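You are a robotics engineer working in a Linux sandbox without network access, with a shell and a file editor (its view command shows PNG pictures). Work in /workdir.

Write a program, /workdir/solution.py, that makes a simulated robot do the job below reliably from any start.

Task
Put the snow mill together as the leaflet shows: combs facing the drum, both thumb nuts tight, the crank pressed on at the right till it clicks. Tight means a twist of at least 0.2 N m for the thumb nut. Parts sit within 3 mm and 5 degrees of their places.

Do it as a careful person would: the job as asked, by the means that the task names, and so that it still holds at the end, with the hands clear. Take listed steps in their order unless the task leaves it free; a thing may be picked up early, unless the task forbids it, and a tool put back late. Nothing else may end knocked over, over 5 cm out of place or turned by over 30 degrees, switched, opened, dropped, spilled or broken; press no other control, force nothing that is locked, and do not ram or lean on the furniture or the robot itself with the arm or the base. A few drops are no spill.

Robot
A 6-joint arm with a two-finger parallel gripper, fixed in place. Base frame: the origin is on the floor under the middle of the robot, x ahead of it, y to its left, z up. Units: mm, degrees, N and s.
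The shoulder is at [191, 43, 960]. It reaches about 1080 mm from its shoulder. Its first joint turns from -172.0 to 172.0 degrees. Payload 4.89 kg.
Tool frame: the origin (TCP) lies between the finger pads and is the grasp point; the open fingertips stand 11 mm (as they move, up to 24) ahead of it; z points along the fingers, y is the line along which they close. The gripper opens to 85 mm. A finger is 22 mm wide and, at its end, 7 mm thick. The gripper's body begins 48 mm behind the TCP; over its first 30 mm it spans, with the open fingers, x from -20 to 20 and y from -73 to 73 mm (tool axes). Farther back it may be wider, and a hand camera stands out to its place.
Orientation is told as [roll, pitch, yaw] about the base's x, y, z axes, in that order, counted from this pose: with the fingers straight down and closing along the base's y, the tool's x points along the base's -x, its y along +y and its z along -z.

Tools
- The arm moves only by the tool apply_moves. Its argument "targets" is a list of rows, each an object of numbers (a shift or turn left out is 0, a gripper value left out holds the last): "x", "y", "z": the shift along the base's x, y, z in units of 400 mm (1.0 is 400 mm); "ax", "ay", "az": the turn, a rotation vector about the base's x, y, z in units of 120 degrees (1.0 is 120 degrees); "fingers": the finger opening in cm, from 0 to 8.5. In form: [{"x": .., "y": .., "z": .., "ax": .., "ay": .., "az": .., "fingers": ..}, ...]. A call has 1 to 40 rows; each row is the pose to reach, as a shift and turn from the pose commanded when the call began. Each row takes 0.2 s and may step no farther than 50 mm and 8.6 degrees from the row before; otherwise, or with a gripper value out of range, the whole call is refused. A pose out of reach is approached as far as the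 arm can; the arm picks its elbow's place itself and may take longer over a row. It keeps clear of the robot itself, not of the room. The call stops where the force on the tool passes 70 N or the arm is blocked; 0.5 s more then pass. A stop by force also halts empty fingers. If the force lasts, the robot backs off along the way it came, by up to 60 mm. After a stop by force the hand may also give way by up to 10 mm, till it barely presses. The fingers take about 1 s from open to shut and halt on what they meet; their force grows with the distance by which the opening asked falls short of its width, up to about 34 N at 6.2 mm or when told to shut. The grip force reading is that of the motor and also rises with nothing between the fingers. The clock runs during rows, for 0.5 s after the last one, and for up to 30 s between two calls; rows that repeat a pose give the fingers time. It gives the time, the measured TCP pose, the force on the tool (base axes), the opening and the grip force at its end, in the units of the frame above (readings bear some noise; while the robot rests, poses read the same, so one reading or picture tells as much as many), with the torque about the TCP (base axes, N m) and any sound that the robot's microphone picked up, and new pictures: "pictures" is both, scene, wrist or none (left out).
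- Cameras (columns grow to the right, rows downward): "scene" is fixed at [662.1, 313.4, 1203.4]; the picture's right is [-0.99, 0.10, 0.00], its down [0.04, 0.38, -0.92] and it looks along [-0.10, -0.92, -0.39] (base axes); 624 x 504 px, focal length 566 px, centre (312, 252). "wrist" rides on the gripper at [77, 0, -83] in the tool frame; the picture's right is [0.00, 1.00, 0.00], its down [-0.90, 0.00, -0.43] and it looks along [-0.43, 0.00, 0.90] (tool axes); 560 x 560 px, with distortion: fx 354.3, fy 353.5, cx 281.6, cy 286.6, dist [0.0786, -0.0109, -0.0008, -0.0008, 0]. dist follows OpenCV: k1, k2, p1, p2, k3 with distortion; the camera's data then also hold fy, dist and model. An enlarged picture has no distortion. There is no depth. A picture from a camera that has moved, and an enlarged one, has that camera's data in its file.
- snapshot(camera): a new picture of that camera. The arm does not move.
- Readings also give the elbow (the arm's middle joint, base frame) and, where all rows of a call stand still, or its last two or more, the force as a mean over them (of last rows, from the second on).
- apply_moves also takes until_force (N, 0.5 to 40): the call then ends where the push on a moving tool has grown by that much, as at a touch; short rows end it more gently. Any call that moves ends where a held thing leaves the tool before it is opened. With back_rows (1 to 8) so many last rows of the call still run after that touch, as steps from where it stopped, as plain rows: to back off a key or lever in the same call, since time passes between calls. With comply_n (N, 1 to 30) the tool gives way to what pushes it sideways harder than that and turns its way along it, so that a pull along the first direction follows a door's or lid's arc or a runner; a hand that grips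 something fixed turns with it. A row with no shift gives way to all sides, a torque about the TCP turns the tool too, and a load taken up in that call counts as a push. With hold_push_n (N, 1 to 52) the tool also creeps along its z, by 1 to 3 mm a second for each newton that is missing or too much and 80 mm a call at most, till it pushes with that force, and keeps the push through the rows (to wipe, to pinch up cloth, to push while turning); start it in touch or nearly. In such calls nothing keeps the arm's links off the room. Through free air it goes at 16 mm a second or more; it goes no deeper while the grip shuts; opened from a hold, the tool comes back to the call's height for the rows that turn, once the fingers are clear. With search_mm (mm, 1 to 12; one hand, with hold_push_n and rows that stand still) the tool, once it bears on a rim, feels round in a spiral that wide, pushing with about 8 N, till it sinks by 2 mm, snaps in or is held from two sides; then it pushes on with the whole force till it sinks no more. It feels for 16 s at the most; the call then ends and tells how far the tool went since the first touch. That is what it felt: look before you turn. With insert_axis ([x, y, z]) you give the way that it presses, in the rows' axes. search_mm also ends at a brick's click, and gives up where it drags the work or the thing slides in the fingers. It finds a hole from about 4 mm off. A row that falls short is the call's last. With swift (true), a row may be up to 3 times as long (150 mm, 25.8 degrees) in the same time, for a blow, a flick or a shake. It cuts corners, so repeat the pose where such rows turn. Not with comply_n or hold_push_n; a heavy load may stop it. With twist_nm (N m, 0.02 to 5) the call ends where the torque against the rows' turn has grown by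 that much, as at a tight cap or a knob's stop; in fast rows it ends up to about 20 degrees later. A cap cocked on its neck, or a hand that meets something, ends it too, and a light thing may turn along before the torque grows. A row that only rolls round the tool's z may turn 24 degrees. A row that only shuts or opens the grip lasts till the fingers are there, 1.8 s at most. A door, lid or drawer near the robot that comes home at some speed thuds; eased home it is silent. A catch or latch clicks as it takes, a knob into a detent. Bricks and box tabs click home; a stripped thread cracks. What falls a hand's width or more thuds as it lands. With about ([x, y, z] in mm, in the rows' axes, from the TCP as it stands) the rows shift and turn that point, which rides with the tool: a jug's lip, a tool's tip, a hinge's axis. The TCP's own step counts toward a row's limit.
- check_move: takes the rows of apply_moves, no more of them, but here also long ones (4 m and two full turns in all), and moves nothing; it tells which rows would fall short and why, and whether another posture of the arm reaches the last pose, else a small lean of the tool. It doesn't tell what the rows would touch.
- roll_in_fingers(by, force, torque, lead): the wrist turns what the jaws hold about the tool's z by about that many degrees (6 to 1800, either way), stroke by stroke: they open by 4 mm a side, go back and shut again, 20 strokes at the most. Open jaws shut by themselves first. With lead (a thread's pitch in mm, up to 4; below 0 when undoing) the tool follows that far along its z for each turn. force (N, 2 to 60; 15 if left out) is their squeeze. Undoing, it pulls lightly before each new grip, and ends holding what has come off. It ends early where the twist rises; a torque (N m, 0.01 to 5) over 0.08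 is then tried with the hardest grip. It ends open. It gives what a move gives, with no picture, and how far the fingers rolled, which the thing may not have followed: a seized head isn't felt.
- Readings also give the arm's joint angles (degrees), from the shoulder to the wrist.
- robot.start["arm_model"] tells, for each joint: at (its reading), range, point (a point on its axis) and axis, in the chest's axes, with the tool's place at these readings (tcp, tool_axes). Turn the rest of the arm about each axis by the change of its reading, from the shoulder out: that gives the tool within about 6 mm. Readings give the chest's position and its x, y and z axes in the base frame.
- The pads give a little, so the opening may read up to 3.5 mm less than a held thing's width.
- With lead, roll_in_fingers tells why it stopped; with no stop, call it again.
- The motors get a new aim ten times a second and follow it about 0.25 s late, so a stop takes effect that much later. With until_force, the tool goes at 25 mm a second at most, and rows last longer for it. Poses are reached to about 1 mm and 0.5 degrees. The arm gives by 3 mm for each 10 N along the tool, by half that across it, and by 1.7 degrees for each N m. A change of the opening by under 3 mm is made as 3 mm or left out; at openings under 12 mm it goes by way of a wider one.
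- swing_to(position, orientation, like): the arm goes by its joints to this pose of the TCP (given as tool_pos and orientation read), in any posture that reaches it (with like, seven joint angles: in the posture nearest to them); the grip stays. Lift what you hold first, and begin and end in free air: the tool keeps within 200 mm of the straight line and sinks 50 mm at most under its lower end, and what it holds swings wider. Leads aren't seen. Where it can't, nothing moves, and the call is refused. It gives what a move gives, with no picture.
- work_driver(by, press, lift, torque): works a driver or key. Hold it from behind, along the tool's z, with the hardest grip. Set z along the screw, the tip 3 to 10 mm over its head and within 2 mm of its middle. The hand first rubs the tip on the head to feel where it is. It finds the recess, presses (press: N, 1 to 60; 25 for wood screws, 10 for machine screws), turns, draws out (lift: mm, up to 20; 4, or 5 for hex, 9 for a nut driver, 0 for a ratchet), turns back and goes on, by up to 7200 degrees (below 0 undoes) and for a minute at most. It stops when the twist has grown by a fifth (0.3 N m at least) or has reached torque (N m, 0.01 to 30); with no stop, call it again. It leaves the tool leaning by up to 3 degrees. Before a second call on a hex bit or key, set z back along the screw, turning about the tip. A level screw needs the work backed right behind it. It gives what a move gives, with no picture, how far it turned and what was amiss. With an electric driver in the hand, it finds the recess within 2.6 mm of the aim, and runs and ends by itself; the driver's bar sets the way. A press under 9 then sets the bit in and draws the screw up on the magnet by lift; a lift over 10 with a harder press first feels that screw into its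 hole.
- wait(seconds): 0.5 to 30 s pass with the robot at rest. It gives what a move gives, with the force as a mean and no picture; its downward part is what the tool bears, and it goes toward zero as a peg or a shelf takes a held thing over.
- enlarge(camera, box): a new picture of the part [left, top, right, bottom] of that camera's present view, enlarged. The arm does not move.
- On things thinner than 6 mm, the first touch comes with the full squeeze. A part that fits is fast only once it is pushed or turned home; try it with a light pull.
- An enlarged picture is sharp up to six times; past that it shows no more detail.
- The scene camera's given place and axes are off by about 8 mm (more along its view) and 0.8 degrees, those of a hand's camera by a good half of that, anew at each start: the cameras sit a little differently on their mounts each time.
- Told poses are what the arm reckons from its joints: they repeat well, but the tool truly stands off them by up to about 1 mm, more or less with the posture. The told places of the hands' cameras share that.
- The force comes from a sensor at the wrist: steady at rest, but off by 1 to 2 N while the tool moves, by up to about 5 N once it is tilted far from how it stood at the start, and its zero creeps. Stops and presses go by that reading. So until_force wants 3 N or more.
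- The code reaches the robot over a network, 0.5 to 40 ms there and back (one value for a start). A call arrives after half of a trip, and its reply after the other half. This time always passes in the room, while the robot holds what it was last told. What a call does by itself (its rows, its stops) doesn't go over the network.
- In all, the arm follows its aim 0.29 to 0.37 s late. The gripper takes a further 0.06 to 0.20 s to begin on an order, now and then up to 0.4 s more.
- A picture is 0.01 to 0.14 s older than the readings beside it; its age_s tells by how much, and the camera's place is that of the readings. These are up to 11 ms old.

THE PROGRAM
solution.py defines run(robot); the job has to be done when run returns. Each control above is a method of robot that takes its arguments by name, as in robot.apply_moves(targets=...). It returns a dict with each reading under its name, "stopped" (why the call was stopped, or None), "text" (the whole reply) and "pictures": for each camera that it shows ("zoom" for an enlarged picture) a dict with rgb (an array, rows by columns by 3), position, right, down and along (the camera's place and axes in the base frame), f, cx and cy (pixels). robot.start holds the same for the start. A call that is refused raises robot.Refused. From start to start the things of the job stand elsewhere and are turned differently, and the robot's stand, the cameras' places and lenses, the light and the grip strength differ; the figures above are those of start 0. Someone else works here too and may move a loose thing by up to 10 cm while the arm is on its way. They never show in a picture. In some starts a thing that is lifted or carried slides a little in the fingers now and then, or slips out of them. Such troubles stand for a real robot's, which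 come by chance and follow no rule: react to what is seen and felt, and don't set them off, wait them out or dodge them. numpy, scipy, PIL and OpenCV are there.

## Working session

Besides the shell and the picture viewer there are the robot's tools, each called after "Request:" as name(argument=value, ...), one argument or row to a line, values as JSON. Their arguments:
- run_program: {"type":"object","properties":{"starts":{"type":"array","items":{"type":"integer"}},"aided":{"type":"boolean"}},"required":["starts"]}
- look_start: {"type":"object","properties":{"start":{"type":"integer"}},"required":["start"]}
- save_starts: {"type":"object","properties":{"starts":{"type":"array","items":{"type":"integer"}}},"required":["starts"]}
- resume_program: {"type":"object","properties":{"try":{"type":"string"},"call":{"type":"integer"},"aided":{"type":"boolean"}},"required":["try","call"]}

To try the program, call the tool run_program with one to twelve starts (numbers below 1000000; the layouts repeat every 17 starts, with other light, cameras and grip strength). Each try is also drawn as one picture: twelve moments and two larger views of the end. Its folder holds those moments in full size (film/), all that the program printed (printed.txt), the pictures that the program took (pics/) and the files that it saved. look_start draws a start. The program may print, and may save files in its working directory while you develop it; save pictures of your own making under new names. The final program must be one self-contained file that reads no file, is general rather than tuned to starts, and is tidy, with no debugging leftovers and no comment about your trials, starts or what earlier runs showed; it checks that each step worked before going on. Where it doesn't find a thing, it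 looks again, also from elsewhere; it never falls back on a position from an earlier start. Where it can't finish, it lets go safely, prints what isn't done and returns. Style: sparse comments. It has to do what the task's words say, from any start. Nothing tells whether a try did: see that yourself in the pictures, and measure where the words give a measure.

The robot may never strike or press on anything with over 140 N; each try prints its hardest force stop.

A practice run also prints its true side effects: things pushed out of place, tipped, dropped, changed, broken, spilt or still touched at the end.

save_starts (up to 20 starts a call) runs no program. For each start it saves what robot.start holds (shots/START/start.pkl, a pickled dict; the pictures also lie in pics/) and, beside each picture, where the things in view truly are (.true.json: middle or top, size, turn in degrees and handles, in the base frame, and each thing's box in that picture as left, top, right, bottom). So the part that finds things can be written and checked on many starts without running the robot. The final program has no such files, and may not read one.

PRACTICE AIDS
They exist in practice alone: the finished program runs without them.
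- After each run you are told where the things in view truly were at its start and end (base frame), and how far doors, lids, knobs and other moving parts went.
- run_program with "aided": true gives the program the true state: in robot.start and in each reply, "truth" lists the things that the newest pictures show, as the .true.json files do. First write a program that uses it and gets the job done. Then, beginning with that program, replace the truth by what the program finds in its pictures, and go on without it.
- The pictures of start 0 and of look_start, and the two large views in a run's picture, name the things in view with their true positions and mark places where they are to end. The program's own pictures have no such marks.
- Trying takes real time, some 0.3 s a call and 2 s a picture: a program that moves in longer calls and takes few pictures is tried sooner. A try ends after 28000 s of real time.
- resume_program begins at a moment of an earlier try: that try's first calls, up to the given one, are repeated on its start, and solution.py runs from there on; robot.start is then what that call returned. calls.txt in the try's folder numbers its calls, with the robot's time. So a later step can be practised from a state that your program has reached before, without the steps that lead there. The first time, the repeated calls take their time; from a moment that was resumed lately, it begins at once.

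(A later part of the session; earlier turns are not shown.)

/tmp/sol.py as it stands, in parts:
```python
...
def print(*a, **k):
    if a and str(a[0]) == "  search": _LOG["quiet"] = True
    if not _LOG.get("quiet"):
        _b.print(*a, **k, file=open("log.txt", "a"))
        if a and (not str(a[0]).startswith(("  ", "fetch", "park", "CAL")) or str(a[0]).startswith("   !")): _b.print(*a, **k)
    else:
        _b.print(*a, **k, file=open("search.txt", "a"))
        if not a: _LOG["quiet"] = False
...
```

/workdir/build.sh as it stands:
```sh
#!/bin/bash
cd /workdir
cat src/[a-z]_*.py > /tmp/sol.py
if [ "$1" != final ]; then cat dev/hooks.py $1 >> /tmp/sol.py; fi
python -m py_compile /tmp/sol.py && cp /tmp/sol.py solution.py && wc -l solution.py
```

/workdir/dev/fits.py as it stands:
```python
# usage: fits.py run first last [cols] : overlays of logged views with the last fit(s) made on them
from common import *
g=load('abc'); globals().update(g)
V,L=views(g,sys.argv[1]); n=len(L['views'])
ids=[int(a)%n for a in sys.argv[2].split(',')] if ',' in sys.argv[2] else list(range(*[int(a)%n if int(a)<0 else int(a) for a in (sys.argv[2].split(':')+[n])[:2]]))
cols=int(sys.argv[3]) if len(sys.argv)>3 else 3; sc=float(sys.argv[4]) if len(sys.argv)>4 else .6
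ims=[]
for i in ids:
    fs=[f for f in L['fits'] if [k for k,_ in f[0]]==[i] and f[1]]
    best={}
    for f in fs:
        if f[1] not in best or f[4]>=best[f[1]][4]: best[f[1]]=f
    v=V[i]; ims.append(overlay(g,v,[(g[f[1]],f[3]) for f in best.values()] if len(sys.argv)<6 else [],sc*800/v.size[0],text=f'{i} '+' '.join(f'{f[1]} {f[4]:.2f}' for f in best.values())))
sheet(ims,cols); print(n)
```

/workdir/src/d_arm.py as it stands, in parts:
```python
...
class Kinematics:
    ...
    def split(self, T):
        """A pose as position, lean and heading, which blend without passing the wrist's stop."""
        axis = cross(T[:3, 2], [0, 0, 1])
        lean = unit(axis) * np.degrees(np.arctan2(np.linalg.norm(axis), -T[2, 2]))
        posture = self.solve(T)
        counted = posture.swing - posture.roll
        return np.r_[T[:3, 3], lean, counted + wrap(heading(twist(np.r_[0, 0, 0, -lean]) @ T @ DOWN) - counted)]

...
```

Request:
run_program(
  starts=[0,2,3,5,8,10],
)

```text
start 0: the program ran to its end; ended at 1239 s after 816 calls; force stops 0; side effects: none; picture: runs/022_start0/film.png
truly, at the start (base frame, mm): snow screen middle [646.0, -267.0, 751.0], turned -97.0 degrees; snow drawer middle [756.0, -569.0, 766.0], turned -155.0 degrees; brass bearing middle [670.0, -425.0, 748.0], turned -57.0 degrees; bearing keeper middle [739.0, -391.0, 750.0], turned 155.0 degrees; steel comb middle [457.0, -439.0, 770.0], turned 162.0 degrees; brass bearing middle [676.0, -683.0, 748.0], turned 47.0 degrees; bearing keeper middle [837.0, -455.0, 750.0], turned 129.0 degrees; steel comb middle [359.0, -514.0, 770.0], turned 154.0 degrees; toothed drum middle [255.0, -593.0, 773.0], turned 123.0 degrees; mill hopper middle [502.0, -763.0, 765.0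], turned -126.0 degrees; hopper lid middle [327.0, -705.0, 756.0], turned -121.0 degrees; thumb nut middle [569.0, -450.0, 749.0], turned -160.0 degrees; thumb nut middle [446.0, -519.0, 749.0], turned 1.0 degrees; mill crank middle [422.0, -620.0, 751.0], turned -125.0 degrees; drum rest middle [262.0, -587.0, 757.0], turned -147.0 degrees
truly, at the end (base frame, mm): snow screen middle [583.0, -566.0, 817.0], turned -135.0 degrees; snow drawer middle [583.0, -569.0, 772.0], turned -135.0 degrees; brass bearing middle [623.0, -543.0, 832.0], turned -135.0 degrees; mill hopper middle [590.0, -576.0, 885.0], turned -135.0 degrees; hopper lid middle [327.0, -705.0, 756.0], turned -121.0 degrees; thumb nut middle [569.0, -450.0, 749.0], turned -160.0 degrees; mill crank middle [422.0, -620.0, 751.0], turned -125.0 degrees; drum rest middle [261.0, -587.0, 757.0], turned -147.0 degrees; leaflet middle [805.0, -782.0, 873.0], turned -136.0 degrees; turntable platter middle [891.0, -226.0, 756.0], turned 45.0 degrees
   ! the drawer does not sit right (call 172, view 27)
   ! the screen does not slide in (call 238, view 32)
   ! the thumb nut is no longer there (call 718, view 75)
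   ! the thumb nut is no longer there (call 732, view 78)
   ! the thumb nut is no longer there (call 746, view 81)
   ! the thumb nut is no longer there (call 760, view 84)
   ! the thumb nut is no longer there (call 774, view 87)
   ! the thumb nut is no longer there (call 788, view 90)
   ! the thumb nut is no longer there (call 802, view 93)
   ! the thumb nut is no longer there (call 816, view 96)
FAILED Failed('the thumb nut is no longer there') [('run', 1651), ('_nattempt', 1719), ('attempt', 1644), ('attempt', 1641), ('screw_on', 1529), ('fetch', 1354), ('pick', 1203), ('locate', 1194), ('lose', 1181)]
cpu 59

start 2: the program ran to its end; ended at 1185 s after 950 calls; force stops 0; side effects: none; picture: runs/022_start2/film.png
truly, at the start (base frame, mm): snow screen middle [556.0, -205.0, 751.0], turned -46.0 degrees; snow drawer middle [684.0, -353.0, 766.0], turned 18.0 degrees; brass bearing middle [298.0, -414.0, 748.0], turned 21.0 degrees; bearing keeper middle [603.0, -425.0, 750.0], turned -49.0 degrees; steel comb middle [445.0, -351.0, 770.0], turned -31.0 degrees; brass bearing middle [631.0, -239.0, 748.0], turned 152.0 degrees; bearing keeper middle [494.0, -291.0, 750.0], turned -47.0 degrees; steel comb middle [357.0, -375.0, 770.0], turned -11.0 degrees; toothed drum middle [129.0, -581.0, 773.0], turned 129.0 degrees; mill hopper middle [367.0, -799.0, 765.0], turned -61.0 degrees; hopper lid middle [252.0, -697.0, 756.0], turned -138.0 degrees; thumb nut middle [417.0, -424.0, 749.0], turned 77.0 degrees; thumb nut middle [372.0, -488.0, 749.0], turned -3.0 degrees; mill crank middle [358.0, -614.0, 751.0], turned -132.0 degrees; turntable platter middle [785.0, -191.0, 756.0], turned 45.0 degrees
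truly, at the end (base frame, mm): snow screen middle [475.0, -533.0, 817.0], turned -135.0 degrees; snow drawer middle [477.0, -534.0, 772.0], turned -135.0 degrees; bearing keeper middle [603.0, -425.0, 750.0], turned -49.0 degrees; steel comb middle [501.0, -558.0, 848.0], turned 45.0 degrees; brass bearing middle [452.0, -573.0, 832.0], turned -135.0 degrees; bearing keeper middle [494.0, -291.0, 750.0], turned -47.0 degrees; steel comb middle [468.0, -524.0, 848.0], turned -135.0 degrees; toothed drum middle [286.0, -662.0, 758.0], turned 71.0 degrees; mill hopper middle [370.0, -802.0, 765.0], turned -60.0 degrees; hopper lid middle [272.0, -737.0, 756.0], turned -165.0 degrees; thumb nut middle [556.0, -357.0, 749.0], turned -149.0 degrees; thumb nut middle [286.0, -539.0, 749.0], turned -16.0 degrees; mill crank middle [358.0, -614.0, 751.0], turned -132.0 degrees; drum rest middle [128.0, -562.0, 757.0], turned -141.0 degrees; leaflet middle [706.0, -645.0, 873.0], turned -143.0 degrees
truly, parts that move: light switch rocker turns from -7 (shut) to 7 (open) degrees: 7 at the start, 7 to 7 on the way, 7 at the end
   ! the arm stopped short: stopped in row 6: the held thing left the tool; the commanded pose is now the measured one (call 416, view 54)
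   ! the drum slipped out of the fingers (call 416, view 54)
   ! not found: drum (call 505, view 76)
   ! not found: drum (call 594, view 98)
   ! not found: drum (call 683, view 120)
   ! not found: drum (call 772, view 142)
   ! not found: drum (call 861, view 164)
   ! not found: drum (call 950, view 186)
FAILED Failed('not found: drum') [('run', 1651), ('_nattempt', 1719), ('attempt', 1644), ('attempt', 1640), ('recover', 1375)]
cpu 222

start 3: the program ran to its end; ended at 1533 s after 944 calls; force stops 0; side effects: none; picture: runs/022_start3/film.png
truly, at the start (base frame, mm): snow screen middle [586.0, -295.0, 751.0], turned -153.0 degrees; snow drawer middle [655.0, -488.0, 766.0], turned -76.0 degrees; brass bearing middle [779.0, -539.0, 748.0], turned -148.0 degrees; bearing keeper middle [515.0, -365.0, 750.0], turned 54.0 degrees; steel comb middle [380.0, -428.0, 770.0], turned -122.0 degrees; brass bearing middle [466.0, -307.0, 748.0], turned -112.0 degrees; bearing keeper middle [644.0, -646.0, 750.0], turned -159.0 degrees; steel comb middle [302.0, -491.0, 770.0], turned -179.0 degrees; toothed drum middle [200.0, -570.0, 773.0], turned 133.0 degrees; mill hopper middle [419.0, -773.0, 765.0], turned 118.0 degrees; hopper lid middle [239.0, -699.0, 756.0], turned -130.0 degrees; thumb nut middle [526.0, -434.0, 749.0], turned 69.0 degrees; thumb nut middle [464.0, -398.0, 749.0], turned 175.0 degrees; mill crank middle [350.0, -624.0, 751.0], turned -131.0 degrees; drum rest middle [206.0, -563.0, 757.0], turned -137.0 degrees
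truly, at the end (base frame, mm): snow screen middle [512.0, -567.0, 817.0], turned -135.0 degrees; snow drawer middle [513.0, -569.0, 772.0], turned -135.0 degrees; brass bearing middle [553.0, -544.0, 832.0], turned -135.0 degrees; bearing keeper middle [553.0, -544.0, 850.0], turned -135.0 degrees; toothed drum middle [514.0, -582.0, 840.0], turned 135.0 degrees; mill hopper middle [519.0, -576.0, 885.0], turned -135.0 degrees; hopper lid middle [519.0, -576.0, 918.0], turned -135.0 degrees; thumb nut middle [548.0, -658.0, 873.0], turned 76.0 degrees; thumb nut middle [491.0, -494.0, 873.0], turned 166.0 degrees; mill crank middle [457.0, -642.0, 808.0], turned -45.0 degrees; leaflet middle [767.0, -743.0, 873.0], turned -136.0 degrees; drum rest middle [206.0, -563.0, 757.0], turned -137.0 degrees
   ! the comb does not go in (call 371, view 43)
   ! the comb does not go in (call 448, view 45)
cpu 37

start 5: the program ran to its end; ended at 1599 s after 957 calls; force stops 0; side effects: none; picture: runs/022_start5/film.png
truly, at the start (base frame, mm): snow screen middle [611.0, -330.0, 751.0], turned 64.0 degrees; snow drawer middle [622.0, -529.0, 766.0], turned 140.0 degrees; brass bearing middle [501.0, -428.0, 748.0], turned 59.0 degrees; bearing keeper middle [469.0, -372.0, 750.0], turned -132.0 degrees; steel comb middle [345.0, -408.0, 770.0], turned -135.0 degrees; brass bearing middle [397.0, -434.0, 748.0], turned -107.0 degrees; bearing keeper middle [423.0, -270.0, 750.0], turned -89.0 degrees; steel comb middle [268.0, -476.0, 770.0], turned -30.0 degrees; toothed drum middle [157.0, -539.0, 773.0], turned 134.0 degrees; mill hopper middle [353.0, -775.0, 765.0], turned 18.0 degrees; hopper lid middle [152.0, -728.0, 756.0], turned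 131.0 degrees; thumb nut middle [505.0, -515.0, 749.0], turned -34.0 degrees; thumb nut middle [363.0, -500.0, 749.0], turned 67.0 degrees; mill crank middle [251.0, -618.0, 751.0], turned -130.0 degrees; drum rest middle [163.0, -532.0, 757.0], turned -136.0 degrees
truly, at the end (base frame, mm): snow screen middle [440.0, -567.0, 817.0], turned -135.0 degrees; snow drawer middle [442.0, -569.0, 772.0], turned -135.0 degrees; bearing keeper middle [482.0, -544.0, 850.0], turned -135.0 degrees; brass bearing middle [482.0, -544.0, 832.0], turned -135.0 degrees; toothed drum middle [444.0, -582.0, 840.0], turned 135.0 degrees; mill hopper middle [448.0, -576.0, 885.0], turned 45.0 degrees; hopper lid middle [449.0, -576.0, 918.0], turned 135.0 degrees; thumb nut middle [421.0, -494.0, 873.0], turned 1.0 degrees; thumb nut middle [477.0, -658.0, 873.0], turned 6.0 degrees; mill crank middle [386.0, -641.0, 808.0], turned -44.0 degrees; leaflet middle [670.0, -790.0, 873.0], turned -134.0 degrees; drum rest middle [163.0, -532.0, 757.0], turned -136.0 degrees
   ! the drawer met something on its way (call 177, view 25)
   ! the drawer has slid in the fingers (call 192, view 27)
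   ! the keeper is no longer there (call 478, view 58)
cpu 61

start 8: the program ran to its end; ended at 1367 s after 866 calls; force stops 0; side effects: none; picture: runs/022_start8/film.png
truly, at the start (base frame, mm): snow screen middle [599.0, -395.0, 751.0], turned 44.0 degrees; snow drawer middle [670.0, -524.0, 766.0], turned -72.0 degrees; brass bearing middle [405.0, -567.0, 748.0], turned -60.0 degrees; bearing keeper middle [477.0, -371.0, 750.0], turned -31.0 degrees; steel comb middle [498.0, -455.0, 770.0], turned 55.0 degrees; brass bearing middle [502.0, -315.0, 748.0], turned -17.0 degrees; bearing keeper middle [707.0, -658.0, 750.0], turned 21.0 degrees; steel comb middle [324.0, -513.0, 770.0], turned -140.0 degrees; toothed drum middle [210.0, -664.0, 773.0], turned 128.0 degrees; mill hopper middle [418.0, -836.0, 765.0], turned 179.0 degrees; hopper lid middle [240.0, -781.0, 756.0], turned -135.0 degrees; thumb nut middle [522.0, -501.0, 749.0], turned 69.0 degrees; thumb nut middle [366.0, -597.0, 749.0], turned -133.0 degrees; mill crank middle [333.0, -680.0, 751.0], turned -131.0 degrees
truly, at the end (base frame, mm): snow screen middle [511.0, -638.0, 817.0], turned -135.0 degrees; snow drawer middle [513.0, -640.0, 772.0], turned -135.0 degrees; brass bearing middle [552.0, -614.0, 832.0], turned 45.0 degrees; bearing keeper middle [552.0, -614.0, 850.0], turned 45.0 degrees; toothed drum middle [514.0, -653.0, 840.0], turned 135.0 degrees; mill hopper middle [519.0, -647.0, 885.0], turned -135.0 degrees; hopper lid middle [518.0, -647.0, 918.0], turned -135.0 degrees; thumb nut middle [548.0, -729.0, 873.0], turned 49.0 degrees; thumb nut middle [491.0, -565.0, 873.0], turned -150.0 degrees; mill crank middle [457.0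, -713.0, 808.0], turned -44.0 degrees; leaflet middle [694.0, -900.0, 873.0], turned -136.0 degrees; drum rest middle [216.0, -658.0, 757.0], turned -142.0 degrees
cpu 38

start 10: the program ran to its end; ended at 72 s after 65 calls; force stops 0; side effects: none; picture: runs/022_start10/film.png
truly, at the start (base frame, mm): snow screen middle [646.0, -436.0, 751.0], turned 121.0 degrees; snow drawer middle [820.0, -492.0, 766.0], turned 30.0 degrees; brass bearing middle [385.0, -456.0, 748.0], turned 38.0 degrees; bearing keeper middle [719.0, -519.0, 750.0], turned -89.0 degrees; steel comb middle [498.0, -460.0, 770.0], turned -144.0 degrees; brass bearing middle [545.0, -383.0, 748.0], turned -27.0 degrees; bearing keeper middle [703.0, -237.0, 750.0], turned 91.0 degrees; steel comb middle [360.0, -505.0, 770.0], turned -23.0 degrees; toothed drum middle [226.0, -618.0, 773.0], turned 135.0 degrees; mill hopper middle [398.0, -784.0, 765.0], turned -40.0 degrees; hopper lid middle [280.0, -716.0, 756.0], turned -136.0 degrees; thumb nut middle [577.0, -508.0, 749.0], turned -60.0 degrees; thumb nut middle [423.0, -556.0, 749.0], turned 63.0 degrees; mill crank middle [375.0, -638.0, 751.0], turned -145.0 degrees; drum rest middle [232.0, -611.0, 757.0], turned -135.0 degrees
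truly, at the end (base frame, mm): snow screen middle [646.0, -436.0, 751.0], turned 121.0 degrees; snow drawer middle [820.0, -492.0, 766.0], turned 30.0 degrees; brass bearing middle [385.0, -456.0, 748.0], turned 38.0 degrees; bearing keeper middle [719.0, -519.0, 750.0], turned -89.0 degrees; steel comb middle [498.0, -460.0, 770.0], turned -144.0 degrees; brass bearing middle [545.0, -383.0, 748.0], turned -27.0 degrees; bearing keeper middle [703.0, -237.0, 750.0], turned 91.0 degrees; steel comb middle [360.0, -505.0, 770.0], turned -23.0 degrees; toothed drum middle [226.0, -618.0, 773.0], turned 135.0 degrees; mill hopper middle [398.0, -784.0, 765.0], turned -40.0 degrees; hopper lid middle [280.0, -716.0, 756.0], turned -136.0 degrees; thumb nut middle [577.0, -508.0, 749.0], turned -60.0 degrees; thumb nut middle [423.0, -556.0, 749.0], turned 63.0 degrees; mill crank middle [375.0, -638.0, 751.0], turned -145.0 degrees; drum rest middle [232.0, -611.0, 757.0], turned -135.0 degrees
   ! no way to bring the drawer to the mill (call 65, view 17)
   ! no way to bring the drawer to the mill (call 65, view 17)
   ! no way to bring the drawer to the mill (call 65, view 17)
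   ! no way to bring the drawer to the mill (call 65, view 17)
   ! no way to bring the drawer to the mill (call 65, view 17)
   ! no way to bring the drawer to the mill (call 65, view 17)
   ! no way to bring the drawer to the mill (call 65, view 17)
   ! no way to bring the drawer to the mill (call 65, view 17)
FAILED Failed('no way to bring the drawer to the mill') [('run', 1651), ('_nattempt', 1719), ('attempt', 1644), ('attempt', 1641), ('slide_in', 1476), ('fetch', 1352)]
cpu 90
```

```bash
cd /workdir && ls runs | tail -7 && ./build.sh && for s in 0; do echo "#### $s"; cut -c1-150 runs/022_start$s/log.txt | grep -v "^   ~\|stroke" | awk '/== step 2 /{p=1} /== step 10/{p=0} !p' | head -90; done; tail -8 runs/022_start0/search.txt
```

```text
021_start1
022_start0
022_start10
022_start2
022_start3
022_start5
022_start8
1720 solution.py
#### 0
CAL [ 589.49 -576.23  738.31   -0.02    0.17 -135.  ] [ 1.31  3.93  4.18  0.13 -0.19 -0.11] 0.7828466792659403
  == step 0 call 65 view 17
park comb [-126. -144.    0.    0.    0.  -60.] 0.2
  locate comb 0.63 [-0.36 -0.15 -0.09 -0.01 -0.    0.06]
  grip comb 4.1 4 [-0.1 -0.6  0.4]
  regard [0.67 0.6 ] [-0.26 -0.03 -0.23  0.36  0.29 -0.12] [ 0.13 -0.31 -1.19]
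park thumb nut [ 160. -160.    0.    0.    0.    0.] 0.0
  locate thumb nut 0.81 [-0.33  0.01 -0.11  0.    0.01 -6.36]
  grip thumb nut 25.2 27.2 [ 0.4 -0.3  0.5]
  regard [0.69 0.62] [-0.42 -0.07  0.    0.04 -0.02  0.01] [ 0.61  0.31 -0.39]
fetch drawer 2.4 0 28
  locate drawer 0.81 [-0.62  0.08 -0.65 -0.    0.    0.23]
  grip drawer 12.1 12 [-0.2  0.2  0. ]
  regard [0.94 0.84] [ 0.14 -0.    0.16  0.16  0.03 -0.09] [ 0.09 -0.12 -0.37]
  regard [0.98 0.88] [-0.07 -0.03  0.02  0.09 -0.05  0.02] [ 0.41 -0.41  0.08]
  mill [-0. -0.  0. -0.  0. -0.] 0.0
  slid [0. 0.] (np.float64(0.9356910662493139), np.float64(0.18474636488957072))
  push 35 2.5195719255849585 [-1.1  0.7 -0.3]
  confirm drawer [ 0.21  2.59  0.09  0.32 -0.15 -0.12] 0.61 0.71
  confirm drawer [ 0.26  2.75  0.07  0.36 -0.15 -0.11] 0.65 0.72
   ! the drawer does not sit right (call 172, view 27)
  push 35 1.365780898109467 [-2.2  0.1 -0.2]
  confirm drawer [ 0.05  1.84 -0.24  0.31 -0.15 -0.28] 0.65 0.65
  == step 1 call 181 view 28
fetch screen 2.2 0 27.2
  locate screen 0.82 [-0.7   0.31 -0.6  -0.    0.    0.01]
  grip screen 12.1 11.2 [ 0.6 -0.2  0.4]
  regard [0.82 0.74] [-0.32  0.04 -0.54  0.08 -0.29 -0.04] [ 0.53 -0.03 -1.5 ]
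  regard [0.69 0.7 ] [ 1.09 -0.05 -1.31  0.41 -2.84  0.8 ] [-0.1   0.06 -0.91]
  mill [-0.16  0.05 -0.13  0.    0.01 -0.02] 0.74
  slid [0. 0.] (np.float64(36.423872527978396), np.float64(0.3151112126661038))
  slid [-0.55  0.  ] (np.float64(36.210516258197316), np.float64(0.18424374025710089))
  slid [ 0.   -0.55] (np.float64(36.492409664946095), np.float64(0.10705837875042651))
  slid [0.   0.55] (np.float64(36.21465089104953), np.float64(0.6359466511042533))
  slid [0.55 0.  ] (np.float64(36.42004912331247), np.float64(0.2693432525072068))
  slid [-0.55 -0.55] (np.float64(38.96972926955867), np.float64(0.2506992060201455))
   ! the screen does not slide in (call 238, view 32)
  regard [0.79 0.73] [-0.4  -0.09  0.22  0.17  1.9  -0.48] [ 0.42 -0.28 -1.69]
  regard [0.68 0.58] [ 0.02 -0.04  0.35 -0.27 -0.16  0.07] [-0.2  -0.01 -0.9 ]
  mill [-0.27 -0.01 -0.17  0.01  0.01 -0.  ] 0.82
  slid [0. 0.] (np.float64(39.43624187121579), np.float64(0.3291544454904355))
  slid [-0.55  0.  ] (np.float64(36.39042057993941), np.float64(0.3642921208948103))
  slid [-0.55 -0.55] (np.float64(0.3823558452022227), np.float64(0.22931307970969741))
  push 15 0.6914260437284426 [-1.5  0.2  0.2]
  confirm screen [-0.09 -0.92 -0.01 -0.07 -0.35 -0.14] 0.66 0.29
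  == step 10 call 602 view 70
fetch thumb nut 0.0 0 43.2
  locate thumb nut 0.83 [-0.06 -0.7  -0.06  0.    0.01 -2.36]
  grip thumb nut 24.8 27.2 [ 0.5 -0.1  0.6]
  regard [0.67 0.6 ] [-0.61 -0.04 -0.14  0.04  0.08  0.01] [ 0.28  0.29 -0.1 ]
  mill [-0.18 -0.19  0.02  0.   -0.    0.02] 0.74
  lower [0. 0.] [ 0.15  0.09  7.12  0.18 -0.19 -0.22]
  span 160 -150 7.122688392212353
  confirm thumb nut [-0.29 -0.34  0.99  0.14 -0.12  0.04] 0.95 0.85
  == step 11 call 713 view 74
fetch thumb nut 4.1 4 35.2
  locate thumb nut 0.0 [-0.  0.  0. -0. -0. -0.]
   ! the thumb nut is no longer there (call 718, view 75)
fetch thumb nut 4.0 4 35.2
  locate thumb nut 0.09 [-0.    0.    0.    0.    0.01 -6.  ]
   ! the thumb nut is no longer there (call 732, view 78)
fetch thumb nut 4.1 4 35.2
  locate thumb nut 0.0 [-0.  0.  0. -0. -0.  0.]
   ! the thumb nut is no longer there (call 746, view 81)
fetch thumb nut 4.0 4 35.2
  locate thumb nut 0.35 [-0.35  0.15 -0.02  0.    0.01 -6.31]
   ! the thumb nut is no longer there (call 760, view 84)
fetch thumb nut 4.0 4 35.2
  locate thumb nut 0.12 [-0.    0.    0.    0.    0.01 -6.  ]
   ! the thumb nut is no longer there (call 774, view 87)
fetch thumb nut 4.0 4 35.2
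  locate thumb nut 0.13 [-1.41 -0.11 -0.    0.    0.01 -6.  ]
   ! the thumb nut is no longer there (call 788, view 90)
fetch thumb nut 4.0 4 35.2
  locate thumb nut 0.32 [-0.02  0.09 -0.    0.    0.01 -6.19]
   ! the thumb nut is no longer there (call 802, view 93)
fetch thumb nut 4.0 4 35.2
  locate thumb nut 0.13 [-1.41 -0.1  -0.    0.    0.01 -6.  ]
   ! the thumb nut is no longer there (call 816, view 96)
FAILED Failed('the thumb nut is no longer there') [('run', 1651), ('_nattempt', 1719), ('attempt', 1644), ('attempt', 1641), ('screw_on', 1529), ('fet
cpu 59
  search keeper [0.65 0.56 0.52 0.31 0.28] 0.65 [-235.  -25.] 0.56 [-260.   88.] 
  search thumb nut [0.86 0.11 0.11 0.09 0.09] 0.86 [ -74. -104.] 
  search thumb nut [0.85 0.11 0.11 0.1  0.09] 0.85 [ -74. -104.] 
  search thumb nut [0.85 0.12 0.1  0.07 0.07] 0.85 [ -74. -105.] 
  search thumb nut [0.86 0.21 0.11 0.1  0.09] 0.86 [ -74. -105.] 
  search thumb nut [0.85 0.1  0.1  0.07 0.06] 0.85 [ -74. -104.] 
  search thumb nut [0.85 0.11 0.1  0.1  0.07] 0.85 [ -74. -104.] 
  search thumb nut [0.84 0.11 0.1  0.07 0.07] 0.84 [ -74. -105.] 
```

```bash
cd /workdir && cut -c1-200 runs/022_start2/log.txt | awk '/== step 6 /{p=1} p' | head -30; grep drum runs/022_start2/search.txt | head -12; echo; cut -c1-150 runs/022_start3/log.txt | awk '/== step 4 /{p=1} /== step 6 /{p=0} p' | grep -v "^   ~"
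```

```text
  == step 6 call 395 view 53
fetch drum 0.1 0 85.0
  locate drum 0.53 [ 0.33 -0.29 -0.19  0.   -0.    0.  ]
  grip drum 70.4 71 [-0.4 -0.3  0.3]
   ~ 614.5 416 {'stopped': 'stopped in row 6: the held thing left the tool; the commanded pose is now the measured one', 'heard': 'thud'}
   ! the arm stopped short: stopped in row 6: the held thing left the tool; the commanded pose is now the measured one (call 416, view 54)
   ! the drum slipped out of the fingers (call 416, view 54)
   ! not found: drum (call 505, view 76)
   ! not found: drum (call 594, view 98)
   ! not found: drum (call 683, view 120)
   ! not found: drum (call 772, view 142)
   ! not found: drum (call 861, view 164)
   ! not found: drum (call 950, view 186)
FAILED Failed('not found: drum') [('run', 1651), ('_nattempt', 1719), ('attempt', 1644), ('attempt', 1640), ('recover', 1375)]
cpu 222
  search drum rest [0.41 0.34 0.25 0.2  0.1 ] 
  search drum [0.2  0.18 0.16 0.09 0.09] 
  search drum rest [0.5  0.48 0.44 0.3  0.25] 0.50 [ 272. -221.] 
  search drum [0.39 0.39 0.15 0.15 0.1 ] 0.39 [ 281. -221.] 
  search drum [0.2  0.15 0.14 0.1  0.07] 
  search drum [0.26 0.21 0.13 0.08 0.07] 
  search drum [0.36 0.26 0.12 0.09 0.06] 
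  search drum [0.27 0.1  0.1  0.08 0.08] 
  search drum [0.35 0.11 0.11 0.1  0.1 ] 
  search drum [0.34 0.13 0.13 0.11 0.11] 
  search drum [0.43 0.18 0.1  0.08 0.07] 
  search drum [0.25 0.13 0.07 0.07 0.07] 

  == step 4 call 243 view 36
fetch comb 0.6 0 20
  locate comb 0.64 [-0.58 -0.28 -0.18 -0.01 -0.   -0.52]
  grip comb 4.1 4 [ 0.  -0.1  0.4]
  regard [0.55 0.5 ] [ 0.02  0.18 -0.16  0.21  0.25 -0.07] [ 0.29  0.44 -1.36]
  mill [ 0.12 -0.34 -0.   -0.02  0.    0.04] 0.81
  lower [0. 0.] [ 0.21  0.33 -0.04 -0.09 -0.06 -0.04]
  confirm comb [ 0.09  0.75 -0.36 -0.04  0.1  -0.28] 0.86 0.55
  == step 5 call 273 view 40
fetch comb 0.4 0 20
  locate comb 0.66 [-0.51 -0.11  0.05 -0.01  0.    0.47]
  grip comb 4.1 4 [0.6 0.9 0.4]
  regard [0.56 0.54] [ 0.54 -0.23  0.23  0.22  0.29  0.63] [ 0.1   0.44 -1.72]
  mill [ 0.08  0.02 -0.02  0.02 -0.01 -0.05] 0.83
  lower [0. 0.] [-0.33  0.05  2.57  0.04  0.09  0.15]
  lower [-0.55  0.  ] [-0.36  0.   41.47  0.15 -0.3   0.05]
  lower [ 0.   -0.55] [-0.07 -0.28 45.07  0.15 -0.2  -0.05]
  lower [0.   0.55] [-0.34  0.85 41.77  0.15 -0.1   0.05]
  lower [0.55 0.  ] [-0.22  0.21 41.87  0.04  0.39  0.05]
  lower [-0.55 -0.55] [-0.42 -0.08 41.47  0.25 -0.2  -0.05]
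  lower [-0.55  0.55] [-0.59  0.15 41.97  0.04  0.19 -0.05]
  lower [ 0.55 -0.55] [-0.26 -0.89 41.77 -0.15 -0.11  0.25]
  lower [0.55 0.55] [-0.12  1.6  43.17  0.34  0.1   0.25]
  lower [-1.1  0. ] [-0.76  0.15 41.67  0.05 -0.11  0.25]
  lower [ 0.  -1.1] [-0.54 -0.4  41.67  0.54  0.1   0.16]
  lower [0.  1.1] [-0.45  0.87 41.97 -0.16  0.19 -0.25]
  lower [1.1 0. ] [ 3.02  0.28 44.38  0.25 -0.4   0.25]
  lower [-1.1  -0.55] [-1.19 -0.52  3.07  0.04 -0.01 -0.05]
   ! the comb does not go in (call 371, view 43)
  regard [0.59 0.54] [ 0.64  0.07  0.22 -0.38  0.18  0.34] [ 0.61 -0.05 -1.75]
  mill [ 0.08  0.04  0.11  0.02 -0.02 -0.1 ] 0.83
  lower [0. 0.] [-0.59  0.17 43.11  0.13 -0.21  0.17]
  lower [-0.55  0.  ] [-1.08  0.39 41.41  0.13 -0.22  0.07]
  lower [-0.55 -0.55] [-1.05 -0.6  44.92  0.03  0.08  0.27]
  lower [-0.55  0.55] [-1.27  0.6  41.31  0.03 -0.02  0.27]
  lower [-1.1  0. ] [-1.23  0.25 41.01  0.03 -0.32  0.27]
  lower [ 0.   -0.55] [-0.69 -0.54 41.62  0.13  0.18  0.07]
  lower [0.   0.55] [-1.18  0.37 41.82  0.23  0.19  0.07]
  lower [-1.1  -0.55] [-1.11 -0.38 44.62 -0.07  0.18  0.07]
  lower [-1.1   0.55] [-1.44  1.02 41.41  0.13 -0.32  0.07]
  lower [0.55 0.  ] [ 0.59  0.33 44.62 -0.07  0.18 -0.03]
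  lower [ 0.55 -0.55] [ 0.   -0.67 44.52  0.03 -0.02 -0.03]
  lower [0.55 0.55] [ 0.37  0.39 44.52  0.03  0.18 -0.03]
  lower [-0.55 -1.1 ] [-0.56 -1.76 44.52 -0.37 -0.02  0.06]
  lower [-0.55  1.1 ] [-0.65  0.73  2.51 -0.07 -0.12 -0.03]
   ! the comb does not go in (call 448, view 45)
  regard [0.53 0.53] [-2.06  0.1   3.98  0.06  0.12 -0.87] [ 0.79 -0.45 -1.34]
fetch comb 0.3 0 20
  locate comb 0.67 [-0.98 -0.1   0.01 -0.02 -0.    0.2 ]
  grip comb 4.1 4 [0.7 0.3 0.1]
  regard [0.59 0.52] [ 0.06  0.09  0.15 -0.04 -0.47  0.03] [ 0.42  0.22 -1.14]
  mill [-0.11  0.13 -0.03  0.02  0.   -0.05] 0.84
  lower [0. 0.] [ 0.47 -0.12 -0.04  0.09 -0.2   0.25]
  confirm comb [-0.17  0.88 -0.02  0.29 -0.06 -0.05] 0.83 0.52
```

```bash
cd /workdir/dev && python fits.py 022_start0 74,77,80,83 4 0.4 && cp ../v/t.png ../v/a.png && python fits.py 022_start2 54,55,56,57,58,59 3 0.5 && cp ../v/t.png ../v/b.png; cut -c1-170 ../runs/022_start5/log.txt | awk '/== step 1 /{exit} 1'
```

```text
96
186
CAL [ 449.52 -575.98  739.47    0.05    0.05 -134.96] [-4.74 -2.    0.8   0.1   0.2  -0.1 ] 0.7911007420140819
  == step 0 call 67 view 17
park thumb nut [ 120. -160.    0.    0.    0.    0.] 0.1
  locate thumb nut 0.71 [-0.22 -0.17  0.    0.   -0.    0.06]
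  grip thumb nut 26.4 27.2 [0.2 0.8 0.1]
  regard [0.6  0.52] [-0.43  0.05 -0.19  0.08 -0.04 -0.  ] [ 0.2   0.4  -0.46]
park comb [-112. -200.    0.    0.    0.   90.] 0.2
  locate comb 0.66 [-0.06 -0.25  0.02 -0.01  0.   -0.03]
  grip comb 4.0 4 [ 0.6  0.2 -0.6]
  regard [0.71 0.62] [-0.21  0.1  -0.35 -0.53  0.33 -0.23] [ 0.05  0.04 -1.75]
park bearing [-220. -140.    0.    0.    0.  120.] 3.8
  locate bearing 0.53 [ 0.01 -0.25  0.06 -0.   -0.    0.03]
  grip bearing 19.2 19.2 [-0.3  0.4 -0.2]
  regard [0.64 0.58] [ 0.26 -0.04  1.51  0.03  0.62  0.19] [-0.05 -0.27 -0.92]
fetch drawer 1.5 0 28
  locate drawer 0.81 [ 0.25  0.3  -0.28 -0.   -0.    0.01]
  grip drawer 12.1 12 [ 0.2  0.1 -0.4]
  regard [0.97 0.85] [ 0.1  -0.01  0.03 -0.02  0.11  0.01] [-0.11  0.55 -1.09]
   ! the drawer met something on its way (call 177, view 25)
  regard [0.22 0.8 ] [ -0.     0.     0.32  -0.1  -12.07  -0.44] [-0.13  0.32 -1.33]
  regard [0.44 0.9 ] [ 0.06  0.1   0.37 -0.21 -4.37  0.23] [ 0.17  0.8  -1.5 ]
   ! the drawer has slid in the fingers (call 192, view 27)
fetch drawer 1.9 0 28
  locate drawer 0.82 [-0.07 -0.16  0.65 -0.01 -0.    0.19]
  grip drawer 12.1 12 [-0.4  0.4 -0.1]
  regard [0.97 0.87] [-0.06 -0.03  0.09 -0.04  0.03  0.19] [-0.02 -0.13 -0.94]
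  regard [0.95 0.85] [-0.04 -0.04  0.03  0.19 -0.01 -0.05] [-0.06  0.22 -0.85]
  mill [ 0.33 -0.01 -0.04  0.   -0.    0.03] 0.92
  slid [0. 0.] (np.float64(1.1192455483194574), np.float64(0.23397871258467193))
  push 35 2.6282729220911922 [-1.   1.2 -0.9]
  confirm drawer [ 0.12  2.12  0.06 -0.08 -0.22  0.11] 0.7 0.53
```

View /workdir/v/a.png

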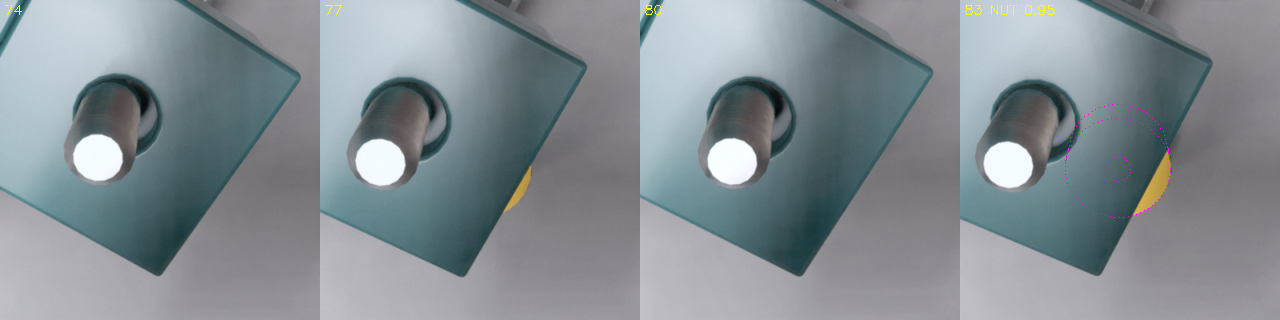

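View /workdir/v/b.png

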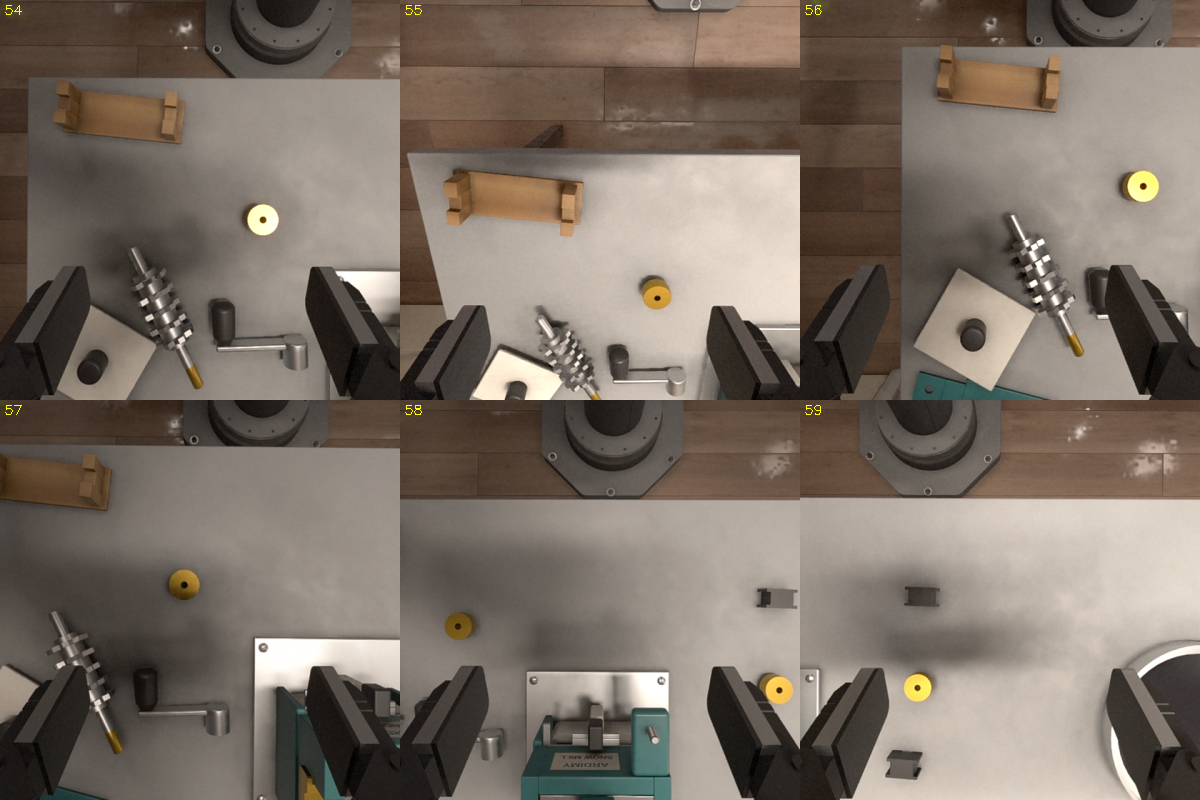

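```bash
cd /workdir && stat -c '%y %n' runs/021_start1/film.png runs/022_*/solution.py runs/022_*/film.png runs/022_*/log.pkl | sort | cut -c12-19,36-; sed -n 408,420p runs/022_start2/calls.txt | cut -c1-200; ls runs/022_start2/film; du -sh runs; df -h /workdir | tail -1
```

```text
00:00:00 runs/021_start1/film.png
00:00:00 runs/022_start0/film.png
00:00:00 runs/022_start10/film.png
00:00:00 runs/022_start2/film.png
00:00:00 runs/022_start3/film.png
00:00:00 runs/022_start5/film.png
00:00:00 runs/022_start8/film.png
02:02:55 runs/022_start2/solution.py
02:02:58 runs/022_start3/solution.py
02:02:58 runs/022_start0/solution.py
02:02:58 runs/022_start10/solution.py
02:03:09 runs/022_start5/solution.py
02:03:12 runs/022_start8/solution.py
02:05:38 runs/022_start10/log.pkl
02:13:16 runs/022_start0/log.pkl
02:14:16 runs/022_start8/log.pkl
02:14:45 runs/022_start2/log.pkl
02:15:30 runs/022_start3/log.pkl
02:15:56 runs/022_start5/log.pkl
408 604.9 s apply_moves
409 605.7 s apply_moves
410 606.6 s apply_moves
411 607.4 s apply_moves
412 609.5 s apply_moves
413 610.8 s apply_moves
414 612.2 s apply_moves
415 612.5 s check_move
416 614.5 s apply_moves
417 616.7 s apply_moves
418 616.8 s check_move
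419 618.2 s apply_moves
420 619.2 s wait
00_0s.png
01_31s.png
02_67s.png
03_141s.png
04_197s.png
05_281s.png
06_392s.png
07_542s.png
08_716s.png
09_884s.png
10_1032s.png
11_1185s.png
1.1G	runs
/dev/vda        252G  2.6G   79G   4% /
```

```bash
cd /workdir && for s in 0 2 3 5 8; do echo "## $s"; grep -h "regard" runs/022_start$s/log.txt | python -c "
import sys,re
for l in sys.stdin:
    v=[list(map(float,g.split())) for g in re.findall(r'\[([^\]]*)\]',l)]
    if max(map(abs,v[1]))>1.2: print(l.rstrip()[:90])"; grep -h "press\|hangs\|confirm crank\|confirm lid\|heard" runs/022_start$s/log.txt | cut -c1-130; done
```

```text
## 0
  regard [0.69 0.7 ] [ 1.09 -0.05 -1.31  0.41 -2.84  0.8 ] [-0.1   0.06 -0.91]
  regard [0.79 0.73] [-0.4  -0.09  0.22  0.17  1.9  -0.48] [ 0.42 -0.28 -1.69]
## 2
  regard [0.57 0.85] [-0.08 -0.13 -0.14  0.04 -4.3  -0.01] [-0.12  0.45 -1.11]
  regard [0.72 0.67] [-0.53 -0.03  0.26 -0.01 -1.33  0.07] [-0.26  0.38 -1.29]
   ~ 614.5 416 {'stopped': 'stopped in row 6: the held thing left the tool; the commanded pose is now the measured one', 'heard': 
## 3
  regard [0.6  0.85] [-0.12 -0.05  0.47  0.02 -2.62 -0.04] [ 0.25  0.21 -0.51]
  regard [0.83 0.76] [-0.29 -0.06  0.55 -0.25 -2.87  0.  ] [-0.09  0.15 -1.17]
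  regard [0.53 0.53] [-2.06  0.1   3.98  0.06  0.12 -0.87] [ 0.79 -0.45 -1.34]
   ~ 1475.7 898 {'heard': 'snap'}
  press 8 [58.98  0.28 99.61 10.31 -0.15  0.49] snap
  hangs [ 59.8  -0.  100.  -87.    0.   -0. ] 0.566960700644235
  confirm crank [-0.04 -0.1  -0.05 -0.18 -0.25  0.11] 0.67 0.56
  confirm lid [ 0.26 -0.93  0.42  0.21 -0.37 -0.15] 0.8 0.84
## 5
  regard [0.64 0.58] [ 0.26 -0.04  1.51  0.03  0.62  0.19] [-0.05 -0.27 -0.92]
  regard [0.22 0.8 ] [ -0.     0.     0.32  -0.1  -12.07  -0.44] [-0.13  0.32 -1.33]
  regard [0.44 0.9 ] [ 0.06  0.1   0.37 -0.21 -4.37  0.23] [ 0.17  0.8  -1.5 ]
  regard [0.62 0.6 ] [-0.93  0.35  0.03 -0.31 -2.13  0.62] [ 0.4  -0.26 -1.07]
   ~ 1540.9 912 {'heard': 'snap'}
  press 8 [59.12 -0.2  99.94  9.71 -0.26  0.59] snap
  hangs [ 59.8   0.  100.  -89.   -0.    0. ] 0.5297737920896645
  confirm crank [-0.22 -0.08  0.56 -0.23 -0.08  0.13] 0.66 0.55
  confirm lid [-0.2  -0.41  0.63  0.42 -0.34 -0.37] 0.79 0.86
## 8
  regard [0.73 0.6 ] [-0.72  0.17 -0.07 -0.04 -1.27  0.05] [-1.25  1.61  0.03]
   ~ 1313.1 820 {'heard': 'snap'}
  press 8 [ 59.16  -0.07 100.14   9.57   0.22   0.02] snap
  hangs [ 59.8  -0.  100.  -86.   -0.    0. ] 0.6019826130291607
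  confirm crank [ 0.18 -0.11  0.07 -0.41 -0.29  0.26] 0.64 0.61
  confirm lid [ 0.43 -0.43 -1.26  0.81  0.03  0.13] 0.68 0.86
```

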